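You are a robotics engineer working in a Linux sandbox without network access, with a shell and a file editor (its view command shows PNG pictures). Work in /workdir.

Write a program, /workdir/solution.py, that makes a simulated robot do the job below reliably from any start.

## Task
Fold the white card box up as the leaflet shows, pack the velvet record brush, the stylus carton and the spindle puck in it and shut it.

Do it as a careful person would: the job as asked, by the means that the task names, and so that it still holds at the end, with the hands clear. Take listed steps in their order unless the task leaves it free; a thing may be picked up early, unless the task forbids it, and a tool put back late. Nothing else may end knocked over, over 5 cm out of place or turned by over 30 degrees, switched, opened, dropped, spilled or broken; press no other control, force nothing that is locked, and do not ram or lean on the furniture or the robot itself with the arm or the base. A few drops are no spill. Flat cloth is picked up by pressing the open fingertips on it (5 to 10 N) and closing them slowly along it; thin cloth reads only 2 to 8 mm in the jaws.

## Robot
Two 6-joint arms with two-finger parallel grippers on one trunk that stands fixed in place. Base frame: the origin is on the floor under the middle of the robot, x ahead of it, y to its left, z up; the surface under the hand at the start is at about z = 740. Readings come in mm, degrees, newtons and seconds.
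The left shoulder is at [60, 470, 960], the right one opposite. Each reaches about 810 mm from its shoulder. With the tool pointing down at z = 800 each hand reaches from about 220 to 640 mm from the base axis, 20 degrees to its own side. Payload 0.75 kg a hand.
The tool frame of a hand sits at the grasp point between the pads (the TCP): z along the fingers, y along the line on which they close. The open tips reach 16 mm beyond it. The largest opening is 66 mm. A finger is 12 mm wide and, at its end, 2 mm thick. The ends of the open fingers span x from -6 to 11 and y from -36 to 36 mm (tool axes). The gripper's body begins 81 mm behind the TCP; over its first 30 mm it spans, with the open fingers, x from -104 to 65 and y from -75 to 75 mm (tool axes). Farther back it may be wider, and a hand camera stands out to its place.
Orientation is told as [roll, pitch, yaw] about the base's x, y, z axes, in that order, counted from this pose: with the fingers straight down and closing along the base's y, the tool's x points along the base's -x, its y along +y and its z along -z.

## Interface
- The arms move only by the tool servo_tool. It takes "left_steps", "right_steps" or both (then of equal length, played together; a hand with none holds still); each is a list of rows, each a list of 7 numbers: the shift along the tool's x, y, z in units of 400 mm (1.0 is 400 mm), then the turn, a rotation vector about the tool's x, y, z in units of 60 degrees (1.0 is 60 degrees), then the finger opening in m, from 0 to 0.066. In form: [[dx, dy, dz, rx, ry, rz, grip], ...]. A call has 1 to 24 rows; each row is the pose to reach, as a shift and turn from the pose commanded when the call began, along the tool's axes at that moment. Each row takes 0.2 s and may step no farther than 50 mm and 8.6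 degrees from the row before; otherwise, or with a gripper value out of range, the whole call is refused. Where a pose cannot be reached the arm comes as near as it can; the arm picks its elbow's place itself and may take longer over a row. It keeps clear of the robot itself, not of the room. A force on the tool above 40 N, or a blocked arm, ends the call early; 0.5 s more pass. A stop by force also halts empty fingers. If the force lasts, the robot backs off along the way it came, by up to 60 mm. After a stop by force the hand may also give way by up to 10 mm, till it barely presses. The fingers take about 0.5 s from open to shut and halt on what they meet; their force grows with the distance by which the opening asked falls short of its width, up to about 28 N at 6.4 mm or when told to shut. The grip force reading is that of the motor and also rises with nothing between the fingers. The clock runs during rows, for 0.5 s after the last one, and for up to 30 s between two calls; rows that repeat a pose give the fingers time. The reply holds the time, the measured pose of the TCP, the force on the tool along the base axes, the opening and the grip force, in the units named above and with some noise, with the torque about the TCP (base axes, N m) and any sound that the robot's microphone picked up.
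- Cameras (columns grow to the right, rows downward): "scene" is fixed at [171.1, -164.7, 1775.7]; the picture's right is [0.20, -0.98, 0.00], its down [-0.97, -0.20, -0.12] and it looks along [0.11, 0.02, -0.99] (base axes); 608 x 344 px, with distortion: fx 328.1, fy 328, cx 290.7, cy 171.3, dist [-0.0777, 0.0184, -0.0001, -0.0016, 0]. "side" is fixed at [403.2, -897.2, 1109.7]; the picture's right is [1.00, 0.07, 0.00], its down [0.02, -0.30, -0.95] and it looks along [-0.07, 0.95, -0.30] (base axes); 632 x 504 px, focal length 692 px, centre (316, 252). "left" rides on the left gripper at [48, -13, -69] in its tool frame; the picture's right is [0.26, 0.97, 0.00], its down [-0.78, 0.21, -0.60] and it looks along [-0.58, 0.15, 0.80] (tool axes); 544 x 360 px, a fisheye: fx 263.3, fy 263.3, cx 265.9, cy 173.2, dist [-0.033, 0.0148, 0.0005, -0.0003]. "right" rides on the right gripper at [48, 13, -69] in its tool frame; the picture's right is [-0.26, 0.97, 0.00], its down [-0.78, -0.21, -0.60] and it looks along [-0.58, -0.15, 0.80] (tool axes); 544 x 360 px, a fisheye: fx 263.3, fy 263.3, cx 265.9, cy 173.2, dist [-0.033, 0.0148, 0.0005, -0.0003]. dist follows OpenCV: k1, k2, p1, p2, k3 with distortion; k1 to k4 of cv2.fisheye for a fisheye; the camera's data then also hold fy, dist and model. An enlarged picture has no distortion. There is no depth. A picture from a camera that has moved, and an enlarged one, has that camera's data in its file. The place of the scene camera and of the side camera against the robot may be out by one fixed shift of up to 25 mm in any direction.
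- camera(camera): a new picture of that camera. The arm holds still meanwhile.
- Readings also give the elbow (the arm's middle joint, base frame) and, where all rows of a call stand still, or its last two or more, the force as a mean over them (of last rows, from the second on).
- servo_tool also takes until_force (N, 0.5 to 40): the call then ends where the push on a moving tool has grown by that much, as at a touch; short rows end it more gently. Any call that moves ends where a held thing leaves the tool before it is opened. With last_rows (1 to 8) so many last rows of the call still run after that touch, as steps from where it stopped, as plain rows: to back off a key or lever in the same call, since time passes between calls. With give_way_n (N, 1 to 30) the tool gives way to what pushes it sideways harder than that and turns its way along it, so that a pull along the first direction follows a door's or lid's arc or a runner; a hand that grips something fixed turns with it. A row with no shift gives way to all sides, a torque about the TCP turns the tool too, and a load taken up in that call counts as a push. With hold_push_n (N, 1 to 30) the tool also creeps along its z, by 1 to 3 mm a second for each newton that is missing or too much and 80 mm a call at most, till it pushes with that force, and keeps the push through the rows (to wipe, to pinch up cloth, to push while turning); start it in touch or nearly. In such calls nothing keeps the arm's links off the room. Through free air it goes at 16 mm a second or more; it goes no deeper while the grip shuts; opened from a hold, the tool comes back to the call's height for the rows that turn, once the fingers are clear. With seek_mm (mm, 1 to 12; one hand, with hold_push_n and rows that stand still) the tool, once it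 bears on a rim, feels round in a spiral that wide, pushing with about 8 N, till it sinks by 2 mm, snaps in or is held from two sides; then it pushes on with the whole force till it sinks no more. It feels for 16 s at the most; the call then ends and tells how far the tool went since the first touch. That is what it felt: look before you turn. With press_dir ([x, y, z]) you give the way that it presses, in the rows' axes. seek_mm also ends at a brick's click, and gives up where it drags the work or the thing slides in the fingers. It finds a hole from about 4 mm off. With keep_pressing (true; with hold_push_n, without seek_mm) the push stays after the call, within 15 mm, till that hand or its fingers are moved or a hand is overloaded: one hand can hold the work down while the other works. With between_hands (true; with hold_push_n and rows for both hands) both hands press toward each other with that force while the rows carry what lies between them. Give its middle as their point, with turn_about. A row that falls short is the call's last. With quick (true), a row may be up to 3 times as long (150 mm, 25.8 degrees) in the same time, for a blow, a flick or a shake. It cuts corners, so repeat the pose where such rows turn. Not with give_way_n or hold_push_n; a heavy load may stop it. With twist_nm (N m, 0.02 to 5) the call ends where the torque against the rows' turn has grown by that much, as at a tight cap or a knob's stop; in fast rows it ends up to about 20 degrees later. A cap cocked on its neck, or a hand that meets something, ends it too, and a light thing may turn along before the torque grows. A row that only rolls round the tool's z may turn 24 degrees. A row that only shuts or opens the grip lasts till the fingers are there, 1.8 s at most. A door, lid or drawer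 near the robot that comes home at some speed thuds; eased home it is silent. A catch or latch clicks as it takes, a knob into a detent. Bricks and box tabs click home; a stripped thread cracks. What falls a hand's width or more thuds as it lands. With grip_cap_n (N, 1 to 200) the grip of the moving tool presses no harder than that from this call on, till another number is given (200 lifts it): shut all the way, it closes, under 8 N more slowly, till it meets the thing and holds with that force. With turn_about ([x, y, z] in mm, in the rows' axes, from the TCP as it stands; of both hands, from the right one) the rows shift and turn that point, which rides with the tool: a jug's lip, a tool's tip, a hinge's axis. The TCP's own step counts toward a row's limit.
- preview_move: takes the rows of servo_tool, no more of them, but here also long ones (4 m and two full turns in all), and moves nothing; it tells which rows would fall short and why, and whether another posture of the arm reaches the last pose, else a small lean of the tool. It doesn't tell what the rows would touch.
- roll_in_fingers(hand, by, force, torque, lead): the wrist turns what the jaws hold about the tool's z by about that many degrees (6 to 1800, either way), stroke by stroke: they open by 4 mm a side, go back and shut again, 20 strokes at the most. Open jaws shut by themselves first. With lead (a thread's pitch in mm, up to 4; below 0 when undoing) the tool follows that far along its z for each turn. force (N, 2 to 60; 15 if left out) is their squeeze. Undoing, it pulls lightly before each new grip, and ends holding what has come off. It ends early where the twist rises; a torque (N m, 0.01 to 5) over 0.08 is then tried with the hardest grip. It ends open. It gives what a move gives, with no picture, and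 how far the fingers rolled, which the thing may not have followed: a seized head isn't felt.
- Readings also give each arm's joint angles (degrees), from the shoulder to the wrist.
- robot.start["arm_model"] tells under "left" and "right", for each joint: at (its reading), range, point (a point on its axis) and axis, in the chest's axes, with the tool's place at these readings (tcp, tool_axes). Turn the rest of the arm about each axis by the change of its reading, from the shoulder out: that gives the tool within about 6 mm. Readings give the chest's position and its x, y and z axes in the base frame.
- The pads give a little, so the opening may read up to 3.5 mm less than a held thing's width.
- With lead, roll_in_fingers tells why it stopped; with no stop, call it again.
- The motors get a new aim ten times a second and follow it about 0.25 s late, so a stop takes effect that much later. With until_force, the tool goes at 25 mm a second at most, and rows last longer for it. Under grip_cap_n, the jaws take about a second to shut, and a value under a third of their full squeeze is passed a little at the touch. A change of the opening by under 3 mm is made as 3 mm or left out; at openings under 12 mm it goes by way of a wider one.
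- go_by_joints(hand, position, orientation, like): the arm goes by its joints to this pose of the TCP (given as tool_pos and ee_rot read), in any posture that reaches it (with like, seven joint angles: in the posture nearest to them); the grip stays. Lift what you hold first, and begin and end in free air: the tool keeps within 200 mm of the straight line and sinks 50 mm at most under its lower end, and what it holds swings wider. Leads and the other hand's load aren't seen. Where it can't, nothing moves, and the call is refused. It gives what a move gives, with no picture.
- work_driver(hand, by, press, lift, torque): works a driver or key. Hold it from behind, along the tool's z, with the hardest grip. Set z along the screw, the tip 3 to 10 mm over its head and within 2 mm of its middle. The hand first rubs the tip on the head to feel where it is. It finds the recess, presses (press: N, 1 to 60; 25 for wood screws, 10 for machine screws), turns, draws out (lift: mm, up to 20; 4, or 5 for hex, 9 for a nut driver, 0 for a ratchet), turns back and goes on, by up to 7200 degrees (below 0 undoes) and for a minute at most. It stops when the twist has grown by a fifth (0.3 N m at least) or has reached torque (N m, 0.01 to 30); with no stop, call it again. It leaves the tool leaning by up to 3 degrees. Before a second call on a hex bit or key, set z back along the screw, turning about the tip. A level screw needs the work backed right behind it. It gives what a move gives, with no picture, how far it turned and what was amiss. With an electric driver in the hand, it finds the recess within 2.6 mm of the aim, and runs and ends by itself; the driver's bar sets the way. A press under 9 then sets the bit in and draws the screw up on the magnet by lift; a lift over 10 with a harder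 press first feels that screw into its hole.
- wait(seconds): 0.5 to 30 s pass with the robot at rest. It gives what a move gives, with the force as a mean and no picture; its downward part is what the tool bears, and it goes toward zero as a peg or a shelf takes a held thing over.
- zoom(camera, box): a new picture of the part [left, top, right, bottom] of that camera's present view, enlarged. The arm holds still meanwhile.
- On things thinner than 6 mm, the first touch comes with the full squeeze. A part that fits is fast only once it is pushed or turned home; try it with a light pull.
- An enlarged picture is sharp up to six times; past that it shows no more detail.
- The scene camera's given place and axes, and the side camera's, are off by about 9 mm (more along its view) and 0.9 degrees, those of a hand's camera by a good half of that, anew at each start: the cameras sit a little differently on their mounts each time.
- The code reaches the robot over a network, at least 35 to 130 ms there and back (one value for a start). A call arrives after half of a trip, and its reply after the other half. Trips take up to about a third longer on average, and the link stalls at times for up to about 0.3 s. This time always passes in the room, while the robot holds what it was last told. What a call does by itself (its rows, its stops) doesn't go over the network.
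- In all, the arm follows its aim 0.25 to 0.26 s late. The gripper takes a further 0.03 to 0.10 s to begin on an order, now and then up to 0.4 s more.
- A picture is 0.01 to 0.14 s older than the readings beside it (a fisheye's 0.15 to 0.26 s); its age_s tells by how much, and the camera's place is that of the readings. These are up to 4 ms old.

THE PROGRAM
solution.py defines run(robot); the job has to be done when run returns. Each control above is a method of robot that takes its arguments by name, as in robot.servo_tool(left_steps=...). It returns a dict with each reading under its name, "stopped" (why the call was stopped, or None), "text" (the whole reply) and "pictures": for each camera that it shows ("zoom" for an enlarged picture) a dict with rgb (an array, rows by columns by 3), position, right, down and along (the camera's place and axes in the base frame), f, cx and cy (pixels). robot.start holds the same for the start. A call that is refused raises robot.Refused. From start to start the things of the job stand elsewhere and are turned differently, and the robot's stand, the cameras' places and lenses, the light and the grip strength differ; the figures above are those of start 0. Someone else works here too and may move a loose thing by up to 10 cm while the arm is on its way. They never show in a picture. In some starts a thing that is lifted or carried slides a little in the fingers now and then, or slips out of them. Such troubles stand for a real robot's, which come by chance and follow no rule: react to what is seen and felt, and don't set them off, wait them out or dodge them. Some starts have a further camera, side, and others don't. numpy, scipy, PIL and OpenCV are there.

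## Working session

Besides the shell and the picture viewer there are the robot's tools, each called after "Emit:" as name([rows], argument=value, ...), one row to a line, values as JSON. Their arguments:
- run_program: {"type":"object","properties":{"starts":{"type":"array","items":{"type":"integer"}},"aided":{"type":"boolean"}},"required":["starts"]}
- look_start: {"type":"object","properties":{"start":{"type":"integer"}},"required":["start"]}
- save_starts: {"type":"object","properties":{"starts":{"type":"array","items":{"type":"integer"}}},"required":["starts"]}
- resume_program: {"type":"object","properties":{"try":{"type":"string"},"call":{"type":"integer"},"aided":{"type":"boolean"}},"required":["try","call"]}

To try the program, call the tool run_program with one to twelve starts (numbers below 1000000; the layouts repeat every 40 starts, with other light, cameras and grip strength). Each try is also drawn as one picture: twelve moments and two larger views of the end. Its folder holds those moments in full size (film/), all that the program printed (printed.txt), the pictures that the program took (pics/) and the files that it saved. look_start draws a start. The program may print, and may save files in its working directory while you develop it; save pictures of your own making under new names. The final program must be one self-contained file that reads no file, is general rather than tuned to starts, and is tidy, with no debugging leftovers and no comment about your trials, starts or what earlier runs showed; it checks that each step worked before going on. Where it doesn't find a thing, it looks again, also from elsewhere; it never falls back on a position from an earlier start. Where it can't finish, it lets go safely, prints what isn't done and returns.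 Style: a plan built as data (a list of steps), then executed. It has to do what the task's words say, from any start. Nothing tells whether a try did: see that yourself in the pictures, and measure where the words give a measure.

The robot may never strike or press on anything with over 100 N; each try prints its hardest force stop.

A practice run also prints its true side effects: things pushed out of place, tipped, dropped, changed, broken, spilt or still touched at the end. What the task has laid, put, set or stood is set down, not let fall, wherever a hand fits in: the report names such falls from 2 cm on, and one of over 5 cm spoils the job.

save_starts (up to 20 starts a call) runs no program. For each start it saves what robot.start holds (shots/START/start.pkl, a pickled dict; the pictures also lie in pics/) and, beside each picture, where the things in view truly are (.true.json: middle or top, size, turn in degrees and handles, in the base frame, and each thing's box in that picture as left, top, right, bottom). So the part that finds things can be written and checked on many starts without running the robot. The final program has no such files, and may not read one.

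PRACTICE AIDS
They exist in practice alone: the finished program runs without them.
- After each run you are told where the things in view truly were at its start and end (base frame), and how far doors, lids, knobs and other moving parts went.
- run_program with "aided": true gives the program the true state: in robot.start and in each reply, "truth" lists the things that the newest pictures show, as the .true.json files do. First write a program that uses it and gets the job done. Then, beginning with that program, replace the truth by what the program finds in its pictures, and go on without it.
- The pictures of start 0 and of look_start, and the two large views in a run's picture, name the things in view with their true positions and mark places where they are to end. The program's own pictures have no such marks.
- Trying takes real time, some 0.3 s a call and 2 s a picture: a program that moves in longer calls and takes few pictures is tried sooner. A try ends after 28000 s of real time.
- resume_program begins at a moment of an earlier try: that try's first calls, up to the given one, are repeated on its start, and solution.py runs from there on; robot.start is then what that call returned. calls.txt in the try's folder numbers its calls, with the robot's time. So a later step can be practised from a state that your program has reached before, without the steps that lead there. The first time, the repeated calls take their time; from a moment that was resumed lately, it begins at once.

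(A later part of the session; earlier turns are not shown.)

```bash
cd /workdir && ls -R dev | head -50 && ls runs && wc -l dev/*.py
```

```text
dev:
an1.py
an2.py
an3.py
an4.py
an5.py
an7.py
base.py
bot.py
e1.py
e2.py
e3.py
e4.py
e5.py
e6.py
e7.py
flat.py
kin.py
mont.py
002_start0
003_start2
004_start5
005_start8
006_start8
007_start8
008_start8
009_start8
010_start8
011_start8
012_start8
013_start8
   16 dev/an1.py
   10 dev/an2.py
   35 dev/an3.py
   12 dev/an4.py
   16 dev/an5.py
   15 dev/an7.py
   75 dev/base.py
  118 dev/bot.py
   19 dev/e1.py
   21 dev/e2.py
   19 dev/e3.py
   13 dev/e4.py
   28 dev/e5.py
   21 dev/e6.py
   17 dev/e7.py
   42 dev/flat.py
   28 dev/kin.py
   28 dev/mont.py
  533 total
```

```bash
cd /workdir && cat dev/base.py dev/kin.py dev/bot.py
```

```text
import numpy as np, cv2, time, json, pickle
from scipy.spatial.transform import Rotation as Rot, Slerp
np.set_printoptions(precision=1,suppress=True,linewidth=200)
R0=np.diag([-1.,1,-1])
def rpy2R(a): return Rot.from_euler('xyz',a,degrees=True).as_matrix()@R0
def R2rpy(R): return Rot.from_matrix(R@R0).as_euler('xyz',degrees=True)
def rv(v): return Rot.from_rotvec(v).as_matrix()
def rot(axis,deg): 
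    a=np.array(axis,float); return rv(a/np.linalg.norm(a)*np.radians(deg))
def logR(R): return Rot.from_matrix(R).as_rotvec()
def Rz(d): return rot([0,0,1],d)
class Bot:
    def __init__(s,robot):
        s.r=robot; s.last=robot.start; s.cmd={h:s.meas(h) for h in('left','right')}
        s.grip={h:s.last[h+'_opening'] for h in('left','right')}
    def meas(s,h): return np.array(s.last[h+'_tool_pos'],float),rpy2R(s.last[h+'_ee_rot'])
    def path(s,h,ways,step,astep):
        p,R=s.cmd[h]; g=s.grip[h]; out=[]
        for w in ways:
            p1=p if w[0] is None else np.array(w[0],float); R1=R if w[1] is None else w[1]
            if len(w)>2 and w[2] is not None: g=w[2]
            d=logR(R.T@R1); n=max(1,int(np.ceil(max(np.linalg.norm(p1-p)/step,np.degrees(np.linalg.norm(d))/astep)-1e-6)))
            for i in range(1,n+1): out.append((p+(p1-p)*i/n,R@rv(d*i/n),g))
            p,R=p1,R1
        return out
    def go(s,left=None,right=None,step=40,astep=8,**kw):
        P={h:s.path(h,w,step,astep) for h,w in(('left',left),('right',right)) if w}
        n=max(map(len,P.values()))
        for h in P: P[h]+= [P[h][-1]]*(n-len(P[h]))
        for i in range(0,n,24):
            a={}
            for h in P:
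                p,R=s.cmd[h]
                a[h+'_steps']=[[*map(float,R.T@(q-p)/400),*map(float,np.degrees(logR(R.T@Q))/60),float(np.clip(g,0,66))/1000] for q,Q,g in P[h][i:i+24]]
            s.last=s.r.servo_tool(**a,**kw)
            for h in P:
                q,Q,g=P[h][i:i+24][-1]; s.cmd[h]=(q,Q); s.grip[h]=g
            for k in s.last:
                if 'reach' in k: print('!!',k,s.last[k])
            if s.last['stopped']:
                print('stopped',s.last['stopped'])
                for h in P: s.cmd[h]=s.meas(h)
                break
        return s.last
    def show(s,h,tag=''):
        p,R=s.meas(h); c,C=s.cmd[h]
        print(f"{tag} t={s.last['time_s']} {h} pos",p,'err',p-c,'rerr',np.degrees(logR(R@C.T)),'F',np.array(s.last[h+'_wrist_force']),'op',s.last[h+'_opening'],s.last[h+'_finger_force'])
    def cam(s,c):
        r=s.r.camera(camera=c); s.lastpic=r; return r['pictures'][c]
    def zoom(s,c,box):
        r=s.r.zoom(camera=c,box=[int(b) for b in box]); s.lastpic=r; return r['pictures']['zoom']
    def look(s,c,pt,size):
        pic=s.pics[c] if hasattr(s,'pics') else s.r.start['pictures'][c]
        uv=project(pic,np.array([pt],float))[0]; d=(np.array(pt)-pic['position'])@pic['along']
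        H,W=pic['rgb'].shape[:2]; w=size*pic['f']/d/2; h=w*H/W
        u=np.clip(uv[0],w,W-w); v=np.clip(uv[1],h,H-h)
        return s.zoom(c,[u-w,v-h,u+w,v+h])
def camR(pic): return np.array([pic['right'],pic['down'],pic['along']],float).T
def distort(pic,X):
    x=X[:,0]/X[:,2]; y=X[:,1]/X[:,2]; m=pic.get('model')
    if m=='fisheye':
        r=np.hypot(X[:,0],X[:,1])+1e-9; t=np.arctan2(r,X[:,2]); k=pic['dist']
        td=t*(1+k[0]*t**2+k[1]*t**4+k[2]*t**6+k[3]*t**8); x=X[:,0]/r*td; y=X[:,1]/r*td
    elif m:
        k1,k2,p1,p2,k3=pic['dist']; r2=x*x+y*y; f=1+k1*r2+k2*r2**2+k3*r2**3
        x,y=x*f+2*p1*x*y+p2*(r2+2*x*x),y*f+p1*(r2+2*y*y)+2*p2*x*y
    return np.c_[pic['f']*x+pic['cx'],pic.get('fy',pic['f'])*y+pic['cy']]
def project(pic,P): return distort(pic,(P-np.array(pic['position']))@camR(pic))
def loadpic(f):
    p=json.load(open(f[:-4]+'.json')); p['rgb']=cv2.imread(f)[:,:,::-1]; return p
import builtins
def print(*a,**k):
    if '__file__' in globals() and 'solution' in __file__ or __name__!='__main__':
        with open('log.txt','a') as f: builtins.print(*a,**k,file=f)
    else: builtins.print(*a,**k)
SH={'left':np.array([60,470,960.]),'right':np.array([60,-470,960.])}
L1,L2,L3=305.9,300.,199.7
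LIM=np.array([[-175,175],[-104,70],[2,178],[-175,175],[-105,126],[-175,175.]])
def Ry(d): return rot([0,1,0],d)
def Rx(d): return rot([1,0,0],d)
def sgn(h): return np.array([-1,1,1,-1,1,-1.]) if h=='left' else np.ones(6)
def fk(h,q,full=False):
    q=np.array(q,float)*sgn(h)
    A=Rz(q[0])@Ry(q[1]+11.2); el=SH[h]+A@[0,0,L1]
    B=A@Ry(q[2]-11.2-90+0.0)
    w=el+B@[L2,0,0]
    C=B@Rx(q[3]); D=C@Ry(q[4]); E=D@Rx(q[5])
    R=E@np.array([[0,0,1],[0,1,0],[-1,0,0.]])
    p=w+R[:,2]*L3
    if full: return p,R,[SH[h],SH[h],el,w,w,w],[np.array([0,0,1.]),A[:,1],A[:,1],B[:,0],C[:,1],D[:,0]]
    return p,R
def ik(h,p,R,flip=False):
    w=np.array(p,float)-R[:,2]*L3-SH[h]; r=np.hypot(w[0],w[1]); d=np.linalg.norm(w)
    if d>L1+L2-1: return None
    q0=np.degrees(np.arctan2(w[1],w[0]))
    a=np.degrees(np.arctan2(r,w[2]))-np.degrees(np.arccos((L1**2+d*d-L2**2)/(2*L1*d)))
    e=180-np.degrees(np.arccos((L1**2+L2**2-d*d)/(2*L1*L2)))
    B=Rz(q0)@Ry(a+e-90)
    M=B.T@R@np.array([[0,0,1],[0,1,0],[-1,0,0.]]).T
    s=-1 if flip else 1
    q4=s*np.degrees(np.arccos(np.clip(M[0,0],-1,1))); q3=np.degrees(np.arctan2(s*M[1,0],-s*M[2,0])); q5=np.degrees(np.arctan2(s*M[0,1],s*M[0,2]))
    return np.array([q0,a-11.2,e+11.2,q3,q4,q5])*sgn(h)
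def q6(r,h): return np.array(r[h+'_joint angles'],float)[[0,1,3,4,5,6]]
HS=('left','right')
TIP=np.array([3.5,0,16])
def grav(h,q):
    p,R,pts,ax=fk(h,q,True); el,w=pts[2],pts[3]
    ms=[((SH[h]+el)/2,.8,2),((el+w)/2,.7,3),(w+R[:,2]*80,.9,6)]
    return np.array([sum(np.cross(x-pts[j],[0,0,-9.81*m])@ax[j] for x,m,n in ms if j<n) for j in range(6)])/1000*sgn(h)
def unit(v): v=np.array(v,float); return v/np.linalg.norm(v)
def frame(z,y):
    z=unit(z); x=unit(np.cross(y,z)); return np.c_[x,np.cross(z,x),z]
class Arm:
    def __init__(s,h,r,off):
        s.h=h; s.off=np.array(off,float); s.read(r); s.qc=s.q.copy(); s.qd=s.q.copy(); s.dir=np.zeros(6); s.bias=np.zeros(6); s.g=r[h+'_opening']
    def read(s,r):
        h=s.h; j=q6(r,h); q=ik(h,r[h+'_tool_pos'],rpy2R(r[h+'_ee_rot']),j[4]<0)
        s.q=j if q is None or abs(q-j).max()>2 else q; s.F=np.array(r[h+'_wrist_force']); s.open=r[h+'_opening']
        s.rp=np.array(r[h+'_tool_pos'],float); s.rR=rpy2R(r[h+'_ee_rot'])
    def tip(s,q=None):
        p,R=fk(s.h,(s.q if q is None else q)+s.off); return p+R@TIP,R
    def solve(s,p,R):
        q=ik(s.h,np.array(p)-R@TIP,R)
        if q is None: raise RuntimeError(f'unreachable {s.h} {p}')
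        return q-s.off
    def band(s,q):
        g=grav(s.h,q); return np.array([.15,.5+.07*g[1],.35,.2,.3,.18]),np.array([0,.21*(g[1]-4.3),-.65*(g[2]-3.6),0,1.2*g[4],0])
    def command(s,q):
        s.dir=np.clip(s.dir+(q-s.qd)/.12,-1,1); s.qd=q; w,sag=s.band(q)
        return q-sag-s.bias+w*s.dir
    def learn(s,k=.6):
        s.bias+=k*np.clip(s.q-s.qd,-1.5,1.5)
class Rig:
    def __init__(s,robot,offs):
        s.r=robot; s.last=robot.start; s.a={h:Arm(h,s.last,offs[h]) for h in HS}
    def line(s,h,ways,step,astep):
        a=s.a[h]; p,R=a.tip(a.qd); g=a.g; out=[]
        for w in ways:
            p1=p if w[0] is None else np.array(w[0],float); R1=R if w[1] is None else w[1]
            if len(w)>2 and w[2] is not None: g=w[2]
            d=logR(R.T@R1); n=max(1,int(np.ceil(max(np.linalg.norm(p1-p)/step,np.degrees(np.linalg.norm(d))/astep)-1e-6)))
            for i in range(1,n+1): out.append((a.solve(p+(p1-p)*i/n,R@rv(d*i/n)),g))
            p,R=p1,R1
        return out
    def joints(s,h,ways):
        a=s.a[h]; q=a.qd; g=a.g; out=[]
        for w in ways:
            q1=a.solve(w[0],w[1])
            if len(w)>2 and w[2] is not None: g=w[2]
            n=1
            while True:
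                P=[fk(h,q+(q1-q)*i/n) for i in range(n+1)]
                if all(np.linalg.norm(A[0]-B[0])<30 and np.linalg.norm(logR(A[1].T@B[1]))<.105 for A,B in zip(P,P[1:])): break
                n=int(n*1.3)+1
            out+=[(q+(q1-q)*i/n,g) for i in range(1,n+1)]; q=q1
        return out
    def go(s,left=None,right=None,step=25,astep=6,**kw):
        return s.play({h:s.line(h,w,step,astep) for h,w in(('left',left),('right',right)) if w},**kw)
    def fly(s,left=None,right=None):
        P={h:s.joints(h,w) for h,w in(('left',left),('right',right)) if w}
        s.play(P)
        for h in P: s.a[h].learn()
    def play(s,P,**kw):
        n=max(map(len,P.values()))
        for h in P: P[h]=P[h]+[P[h][-1]]*(n-len(P[h]))
        for i in range(0,n,24):
            args={}
            for h in P:
                a=s.a[h]; p,R=fk(h,a.qc); rows=[]
                for q,g in P[h][i:i+24]:
                    if (q<LIM[:,0]).any() or (q>LIM[:,1]).any(): print('!! limit',h,q)
                    a.qc=a.command(q); a.g=g; p1,R1=fk(h,a.qc)
                    rows.append([*map(float,R.T@(p1-p)/400),*map(float,np.degrees(logR(R.T@R1))/60),float(np.clip(g,0,66))/1000])
                args[h+'_steps']=rows
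            s.last=s.r.servo_tool(**args,**kw)
            for h in HS: s.a[h].read(s.last)
            for k in s.last:
                if 'reach' in k or 'sound' in k or 'hear' in k: print('!!',k,s.last[k])
            if s.last['stopped']:
                print('stopped',s.last['stopped'])
                for h in P: a=s.a[h]; a.qc=a.q.copy(); a.qd=a.q.copy()
                return False
        return True
    def settle(s,h,tol=1.,n=3):
        a=s.a[h]
        for i in range(n):
            if np.linalg.norm(a.tip()[0]-a.tip(a.qd)[0])<tol: break
            e=a.qd-a.q; w,_=a.band(a.q); big=abs(e)>np.array([.06,.06,.08,.15,.15,.3])
            flip=big&(np.sign(e)!=np.sign(a.dir))
            a.bias-=np.where(big,e,0)*np.where(flip,.7,.9); a.dir=np.where(big,np.sign(e),a.dir)
            s.play({h:[(a.qd,a.g)]*2})
    def show(s,h,tag='',B=None):
        a=s.a[h]; p,R=a.tip(); c,C=a.tip(a.qd); M=np.eye(3) if B is None else B[1]; o=0 if B is None else B[0]
        print(f"{tag} t={s.last['time_s']} {h[0]} tip",M.T@(p-o),'err',M.T@(p-c),'F',M.T@a.F,'op',a.open,s.last[h+'_finger_force'])
    def cam(s,c):
        s.lp=s.r.camera(camera=c); return s.lp['pictures'][c]
    def zoom(s,c,box):
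        s.lp=s.r.zoom(camera=c,box=[int(b) for b in box]); return s.lp['pictures']['zoom']
    def look(s,c,pt,size):
        pic=s.pics[c] if hasattr(s,'pics') else s.r.start['pictures'][c]
        uv=project(pic,np.array([pt],float))[0]; d=(np.array(pt)-pic['position'])@pic['along']
        H,W=pic['rgb'].shape[:2]; w=size*pic['f']/d/2; h=w*H/W
        u=np.clip(uv[0],w,W-w); v=np.clip(uv[1],h,H-h)
        return s.zoom(c,[u-w,v-h,u+w,v+h])
SHORT={'right side':'RS','left side':'LS','right front ear':'RFE','left front ear':'LFE','right back ear':'RBE','left back ear':'LBE','front wall':'FW','wall top':'WT','inner wall':'IW','back wall':'BW','lid':'LID','right lid wing':'RW','left lid wing':'LW','lid flap':'FL'}
def tru(r,tag=''):
    o={}
    for t in r.get('truth',[]):
        n=t['name'].replace('white card box ','')
        if n in SHORT: o[SHORT[n]]=t['now']
        elif n=='white card box': o['box']=(t['centre'],t['yaw'],t['tilt'])
    print('   truth',tag,' '.join(f'{k}={v}' for k,v in o.items() if k=='box' or abs(v)>.5)); return o
OFF8={'left':[-1.11,-0.3,0.04,2.84,0.3,-2.88],'right':[0.68,-0.72,1.15,-0.36,-2.83,0.07]}
def press(g,h,force,d=(0,0,-1),maxd=40,lat=.7):
    a=g.a[h]; d=unit(d); p0=a.tip(a.qd)[0]; s=0; c=np.zeros(3)
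    while s<maxd:
        f=-a.F@d
        if f>=force: return True
        e=a.tip()[0]-p0; e-=d*(e@d); c-=lat*e
        s+=np.clip((force-f)/2.5,1.5,5); g.go(**{h:[(p0+d*s+c,None)]})
    return False
```

```bash
cd /workdir && cat dev/flat.py dev/e5.py dev/e6.py dev/e7.py dev/mont.py
```

```text
HALF=[(0,-193.4),(29.5,-193.4),(32,-196.5),(62.5,-196.5),(65,-193.4),(81.2,-193.4),(84.2,-136.2),(88,-136.2),(88,-86),(89.8,-86),(89.8,-138.6),(127.7,-138.6),(137.8,-119),(137.8,-79.1),(140,-79.1),(140,79.1),(137.8,79.1),(137.8,119),(127.7,138.6),(89.8,138.6),(89.8,81),(87,81),(87,135.5),(82.6,135.5),(82.6,141.5),(92,143.5),(101,150),(109,159),(118,173.5),(127.3,191),(127.3,264.3),(82.6,281.2),(82.6,288.8),(77.3,288.8),(65.8,333.4),(0,333.4)]
def outline():
    P=np.array(HALF+[(-x,y) for x,y in HALF[-2:0:-1]],float)
    loops=[P]+[np.array([(a,-78),(a,-73.3),(b,-73.3),(b,-78)]) for a,b in((29.3,66),(-66,-29.3))]
    pts=[];nrm=[];idx=[];k=0
    for L in loops:
        for a,b in zip(L,np.roll(L,-1,0)):
            l=np.linalg.norm(b-a); t=(b-a)/l; k+=1
            if l<7: continue
            for s in np.linspace(2.5,l-2.5,max(2,int(l/4))):
                pts.append([*(a+t*s),0]); nrm.append([t[1],-t[0],0]); idx.append(k)
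    return np.array(pts),np.array(nrm),np.array(idx)
def sample(im,uv):
    return cv2.remap(im,uv[...,0].astype(np.float32),uv[...,1].astype(np.float32),cv2.INTER_LINEAR,borderMode=cv2.BORDER_CONSTANT,borderValue=np.nan)
def fitflat(pic,c,yaw,dbg=None,wins=(30,20,12,6,4,3,3)):
    """camera pose given the blank's pose"""
    P,N,I=outline(); P=P@Rz(yaw).T+[c[0],c[1],743]; N=N@Rz(yaw).T
    im=cv2.GaussianBlur(pic['rgb'].astype(np.float32),(0,0),0.6); w=im.min(2)*.5+im[...,2]*.5; 
    top=np.percentile(w,97); v=im.max(2)
    dark=cv2.dilate(cv2.morphologyEx((v<0.27*top).astype(np.uint8),cv2.MORPH_OPEN,np.ones((7,7))),np.ones((9,9))).astype(np.float32)
    p=np.array(pic['position'],float); R=camR(pic); u,_,vt=np.linalg.svd(R); R=u@vt
    pr=lambda X,p,R: distort(pic,(X-p)@R)
    for win in wins:
        uv=pr(P,p,R); T=np.cross([0,0,1],N); t=pr(P+T,p,R)-uv; n=np.c_[t[:,1],-t[:,0]]; n/=np.linalg.norm(n,axis=1)[:,None]
        n*=np.sign(((pr(P+N,p,R)-uv)*n).sum(1))[:,None]
        s=np.arange(-win-1,win+1.01,.5); S=sample(w,uv[:,None]+n[:,None]*s[None,:,None])
        g=np.nan_to_num(S[:,:-4]-S[:,4:]); s=s[2:-2]; j=g.argmax(1).clip(1,len(s)-2); a=np.arange(len(g))
        g0,g1,g2=g[a,j-1],g[a,j],g[a,j+1]; off=s[j]+.25*((g0-g2)/np.minimum(g0-2*g1+g2,-1e-3)).clip(-2,2)
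        tg=uv+n*off[:,None]
        ok=(g1>0.15*top)&(sample(dark,tg[:,None])[:,0]<.1)&(((P-p)@R)[:,2]>0.3*np.linalg.norm(P-p,axis=1))&(S[a,j]>0.5*top)
        for it in range(5):
            f=lambda x: ((pr(P[ok],p+x[:3],rv(x[3:]/300)@R)-tg[ok])*n[ok]).sum(1)
            r=f(np.zeros(6)); J=np.array([(f(e*.01)-r)/.01 for e in np.eye(6)]).T
            W=1/(1+(r/(win/5))**2)**2
            x=-np.linalg.solve(J.T@(J*W[:,None])+np.eye(6)*0.02*win**2/9,J.T@(W*r)); p=p+x[:3]; R=rv(x[3:]/300)@R
    good=abs(r)<1
    if dbg:
        o=cv2.resize(pic['rgb'][:,:,::-1],None,fx=2,fy=2)
        for q,k in zip(pr(P,p,R),ok): cv2.circle(o,tuple(map(int,q*2+1)),1,(0,0,255) if k else (255,0,0),-1)
        cv2.imwrite(dbg,o)
    scale=np.linalg.norm(pr(P+N,p,R)-pr(P,p,R),axis=1)
    return p,R,dict(n=int(good.sum()),of=int(ok.sum()),rms=float(np.sqrt(np.mean(r[good]**2))),sd=np.sqrt(np.diag(np.linalg.inv(J.T@(J*W[:,None]))))*.3,res=(I[ok][good],(r/scale[ok])[good]))
def run(robot):
    g=Rig(robot,OFF8); c=np.array([343,69,740.]); M=Rz(3.3); B=(c,M)
    W=lambda x,y,z: c+M@[x,y,z]
    Rh=Rz(70)@Ry(-35)@R0
    Rl=M@Ry(10)@Rz(-90)@Ry(-10)@R0
    g.fly(left=[(W(115,60,150),Rl,66)],right=[(W(-30,-120,150),Rh,0)])
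    g.show('left','',B); g.show('right','',B)
    g.go(right=[(W(-25,0,15),None)]); g.settle('right'); g.go(right=[(W(-25,0,7),None)]); press(g,'right',20); g.show('right','hold',B); g.cam('scene'); T=tru(g.lp)['box']; c=np.array([*T[0][:2],740.])
    # outer finger is the one toward +x
    def F(u,z,R=Rl):
        s=np.sign(R[:,1]@M[:,0]); return (W(86.6+u,25,1.5+z)-R[:,1]*s*33,R)
    def shw(tag):
        p,R=g.a['left'].tip(); s=np.sign(R[:,1]@M[:,0]); f=M.T@(p+R[:,1]*s*33-c)-[86.6,0,1.5]; print(tag,'finger',f,'F',M.T@g.a['left'].F,end=''); tru(g.last)
    g.go(left=[F(61,12)]); g.settle('left'); shw('above')
    g.go(left=[F(61,-2)],step=5); shw('down')
    g.go(left=[F(42,-2)],step=3); shw('in')
    g.look('side',W(80,30,30),300)
    arc=lambda r,a: F(r*np.cos(np.radians(a)),r*np.sin(np.radians(a)))
    g.go(left=[arc(42,a) for a in (2,5,8,11,14,17,20)]); shw('17')
    g.look('side',W(80,30,30),300)
    g.go(left=[arc(42,25),arc(42,30),arc(42,40),arc(42,50)]); shw('50')
    g.look('side',W(80,30,30),300)
    a0=50
    for a in (60,90,110,125,140):
        g.go(left=[arc(42,x) for x in np.arange(a0,a+1,5)]); shw(a); 
        a0=max(10,a-65); g.go(left=[arc(42,x) for x in np.arange(a,a0-1,-10)]); shw('back'); 
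        g.last=robot.wait(seconds=3); tru(g.last)
    g.look('side',W(80,30,30),300)
def run(robot):
    g=Rig(robot,OFF8); c=np.array([343,69,740.]); M=Rz(3.3); B=(c,M)
    W=lambda x,y,z: c+M@[x,y,z]
    Rh=M@Rz(-90)@Ry(-5)@R0
    g.fly(left=[(W(0,60,120),Rh,66)],right=[(W(0,-220,120),R0,66)])
    g.go(left=[(W(0,40,15),None)]); g.settle('left'); g.go(left=[(W(0,40,5),None)]); press(g,"left",20); g.show('left','hold',B); g.cam('scene'); tru(g.lp)
    for tilt in (50,30,10):
        T=tru(g.last)['box']; c=np.array([*T[0][:2],740.])
        Rl=M@Rx(tilt)@R0
        def F(u,z,R=Rl): return (W(0,-193.4-u,z)+R[:,1]*33,R)
        def shw(tag):
            p,R=g.a['right'].tip(); f=M.T@(p-R[:,1]*33-c)+[0,193.4,0]; print(tilt,tag,'finger',f,'F',M.T@g.a['right'].F,end=''); tru(g.last)
        g.go(right=[F(30,40),F(8,12)]); g.settle('right'); shw('above')
        g.go(right=[F(8,-2)],step=5); shw('down')
        for u in (0,-6,-12):
            g.go(right=[F(u,-2)],step=3); shw(u)
        g.zoom('right',[100,70,300,230])
        for z in (3,8,14,22):
            g.go(right=[F(-12,z)],step=3); shw(z)
        g.cam('right')
        g.go(right=[F(30,30)]); shw('away')
def run(robot):
    g=Rig(robot,OFF8); data=[]
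    g.fly(left=[([330,400,950],R0,0)])
    for k,(p,R) in enumerate((([330,-200,740],Rz(45)@R0),([350,-40,743],Rz(55)@Ry(-15)@R0),([350,60,743],Rz(60)@Ry(-35)@R0),([350,0,743],Rz(0)@Rx(20)@R0))):
        p=np.array(p,float); a=g.a['right']
        g.fly(right=[(p+[0,0,90],R,0)]); g.go(right=[(p+[0,0,12],None)]); g.settle('right')
        def rec(tag):
            data.append((k,tag,a.q.copy(),a.qc.copy(),a.qd.copy(),a.F,g.last['right_torque'])); 
        z=8
        while z>-35:
            g.go(right=[(p+[0,0,z],None)]*3); rec(z); z-=3
            if a.F[2]>16: break
        z+=3; u=unit((p-SH['right'])*[1,1,0]); v=np.cross([0,0,1],u)
        for d in (u*-3,u*-6,u*-9,u*-12,u*-6,u*0,v*5,v*10,v*5,v*0,v*-5,v*-10):
            g.go(right=[(p+[0,0,z]+d,None)]*3); rec(d)
        g.go(right=[(p+[0,0,90],None)])
    pickle.dump(data,open('data.pkl','wb'))
import cv2,numpy as np,glob,sys
def mont(fs,cols=3,w=520,out='pics/a.png',gam=.8):
    I=[]
    for f in fs:
        i=cv2.imread(f); i=cv2.resize(i,(w,int(i.shape[0]*w/i.shape[1])),interpolation=cv2.INTER_AREA); i=(255*(i/255.)**gam).astype(np.uint8)
        cv2.putText(i,f.split('/')[-1][:-4],(4,14),0,.5,(0,255,255),1); I.append(i)
    H=max(i.shape[0] for i in I); I=[cv2.copyMakeBorder(i,0,H-i.shape[0],0,0,0) for i in I]
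    while len(I)%cols: I.append(I[0]*0)
    cv2.imwrite(out,np.vstack([np.hstack(I[k:k+cols]) for k in range(0,len(I),cols)]))
if __name__=='__main__':
    d=sorted(glob.glob('runs/'+sys.argv[1]+'*'))[-1] if sys.argv[1]!='last' else sorted(glob.glob('runs/*'))[-1]
    fs=[f for f in sorted(glob.glob(d+'/'+sys.argv[2]+'.png')) if '/000_' not in f]
    if len(sys.argv)>3: fs=eval('fs['+sys.argv[3]+']') if ':' in sys.argv[3] else [fs[int(k)] for k in sys.argv[3].split(',')]
    cols=int(sys.argv[4]) if len(sys.argv)>4 else 3
    mont(fs,min(cols,len(fs)),int(sys.argv[5]) if len(sys.argv)>5 else 480); print(d,len(fs))
def plot(panels,out='pics/a.png',W=330,H=300):
    """panels: list of (title,[(x,y),...])"""
    I=[]; cols=[(0,0,255),(0,150,0),(255,0,0),(0,150,200),(200,0,200),(100,100,100)]
    for t,S in panels:
        im=np.full((H,W,3),255,np.uint8); X=np.concatenate([s[0] for s in S]); Y=np.concatenate([s[1] for s in S])
        x0,x1,y0,y1=X.min(),X.max()+1e-9,Y.min(),Y.max()+1e-9
        f=lambda x,y:(int(15+(x-x0)/(x1-x0)*(W-30)),int(H-15-(y-y0)/(y1-y0)*(H-45)))
        cv2.line(im,f(0,y0),f(0,y1),(200,200,200)); cv2.line(im,f(x0,0),f(x1,0),(200,200,200))
        for k,(x,y) in enumerate(S):
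            P=[f(a,b) for a,b in zip(x,y)]; cv2.polylines(im,[np.array(P)],False,cols[k%6],1,cv2.LINE_AA)
            for p in P: cv2.circle(im,p,2,cols[k%6],-1)
        cv2.putText(im,f'{t} x {x0:.1f}..{x1:.1f} y {y0:.1f}..{y1:.1f}',(4,14),0,.45,(0,0,0),1); I.append(im)
    cv2.imwrite(out,np.hstack(I))
```

View /workdir/start0/pics/000_scene.png

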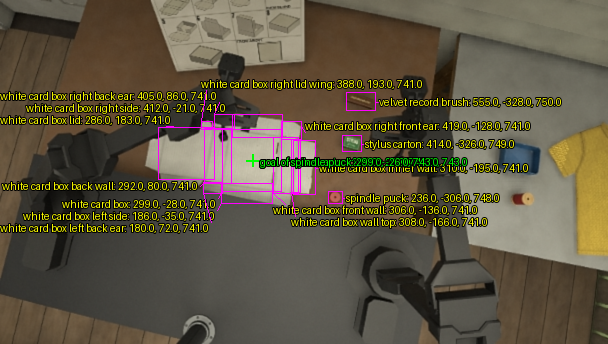

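View /workdir/start0/pics/000_side.png

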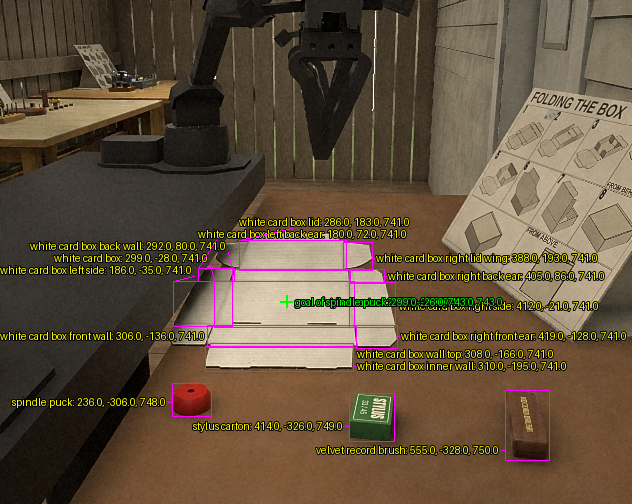

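```bash
cd /workdir && ls pics runs/013_start8 runs/012_start8 runs/012_start8/pics shots/8 shots/8/pics; cat shots/8/pics/000_scene.true.json | head -c 5000
```

```text
pics:
a.png
grip.png
leaf.png
m0.png
m1.png
rect.png
t.png

runs/012_start8:
calls.txt
film
film.png
log.txt
pics
printed.txt
solution.py

runs/012_start8/pics:
000_left.json
000_left.png
000_right.json
000_right.png
000_scene.json
000_scene.png
000_side.json
000_side.png

runs/013_start8:
calls.txt
data.pkl
film
film.png
pics
printed.txt
solution.py

shots/8:
pics
start.pkl

shots/8/pics:
000_left.json
000_left.png
000_left.true.json
000_right.json
000_right.png
000_right.true.json
000_scene.json
000_scene.png
000_scene.true.json
000_side.json
000_side.png
000_side.true.json
{"time_s": 0.0, "things": [{"name": "white card box", "centre": [343.0, 69.0, 741.0], "size": [173.0, 163.0, 3.0], "yaw": 3.0, "tilt": 0, "foot_top_z": [740.0, 743.0], "box": [198, 138, 288, 231]}, {"name": "velvet record brush", "centre": [423.0, -366.0, 750.0], "size": [90.0, 30.0, 20.0], "yaw": -64.0, "tilt": 0, "foot_top_z": [740.0, 760.0], "box": [391, 83, 426, 117]}, {"name": "white card box inside", "top": [342.0, 71.0, 743.0], "size": [146.0, 126.0], "yaw": 3.0}, {"name": "stylus carton", "centre": [437.0, -241.0, 749.0], "size": [52.0, 38.0, 18.0], "yaw": 93.0, "tilt": 0, "foot_top_z": [740.0, 758.0], "box": [344, 97, 370, 121]}, {"name": "spindle puck", "centre": [465.0, -150.0, 748.0], "size": [38.0, 38.0, 17.0], "yaw": 19.0, "tilt": 0, "foot_top_z": [740.0, 757.0], "box": [308, 101, 325, 117]}, {"name": "white card box back wall", "centre": [336.0, 177.0, 741.0], "moves": "turns", "axis": [1.0, 0.06, 0.0], "pivot": [338.0, 151.0, 741.0], "now": -0.0, "shut_open": [90.0, 0.0], "box": [180, 162, 220, 239]}, {"name": "white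 card box left side", "centre": [230.0, 62.0, 741.0], "moves": "turns", "axis": [-0.06, 1.0, 0.0], "pivot": [256.0, 64.0, 741.0], "now": -0.0, "shut_open": [90.0, 0.0], "box": [221, 207, 295, 252]}, {"name": "white card box right side", "centre": [456.0, 76.0, 741.0], "moves": "turns", "axis": [0.06, -1.0, 0.0], "pivot": [429.0, 74.0, 741.0], "now": -0.0, "shut_open": [90.0, 0.0], "box": [215, 118, 262, 147]}, {"name": "white card box front wall", "centre": [349.0, -39.0, 741.0], "moves": "turns", "axis": [-1.0, -0.06, 0.0], "pivot": [347.0, -12.0, 741.0], "now": -0.0, "shut_open": [90.0, 0.0], "box": [263, 130, 310, 207]}, {"name": "white card box left back ear", "centre": [223.0, 170.0, 741.0], "handles": [[233.0, 193.0, 741.0]], "moves": "turns", "axis": [1.0, 0.06, 0.0], "pivot": [224.0, 140.0, 741.0], "now": 0.0, "shut_open": [90.0, 0.0], "box": [197, 232, 228, 259]}, {"name": "white card box right back ear", "centre": [449.0, 183.0, 741.0], "handles": [[443.0, 205.0, 741.0]], "moves": "turns", "axis": [1.0, 0.06, 0.0], "pivot": [452.0, 154.0, 741.0], "now": 0.0, "shut_open": [90.0, 0.0]}, {"name": "white card box wall top", "centre": [351.0, -69.0, 741.0], "moves": "turns", "axis": [-1.0, -0.06, 0.0], "pivot": [351.0, -65.0, 741.0], "now": -0.0, "shut_open": [90.0, 0.0], "box": [285, 131, 312, 197]}, {"name": "white card box left front ear", "centre": [236.0, -45.0, 741.0], "handles": [[248.0, -67.0, 741.0]], "moves": "turns", "axis": [-1.0, -0.06, 0.0], "pivot": [234.0, -16.0, 741.0], "now": -0.0, "shut_open": [90.0, 0.0], "box": [287, 200, 317, 228]}, {"name": "white card box right front ear", "centre": [462.0, -32.0, 741.0], "handles": [[459.0, -55.0, 741.0]], "moves": "turns", "axis": [-1.0, -0.06, 0.0], "pivot": [461.0, -2.0, 741.0], "now": -0.0, "shut_open":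 [90.0, 0.0], "box": [255, 114, 285, 137]}, {"name": "white card box inner wall", "centre": [352.0, -98.0, 741.0], "handles": [[354.0, -116.0, 741.0]], "moves": "turns", "axis": [-1.0, -0.06, 0.0], "pivot": [351.0, -72.0, 741.0], "now": -0.0, "shut_open": [90.0, 0.0], "box": [287, 124, 332, 197]}, {"name": "white card box lid", "centre": [330.0, 280.0, 741.0], "moves": "turns", "axis": [1.0, 0.06, 0.0], "pivot": [335.0, 203.0, 741.0], "now": 0.0, "shut_open": [90.0, 0.0], "box": [122, 183, 197, 261]}]}
```

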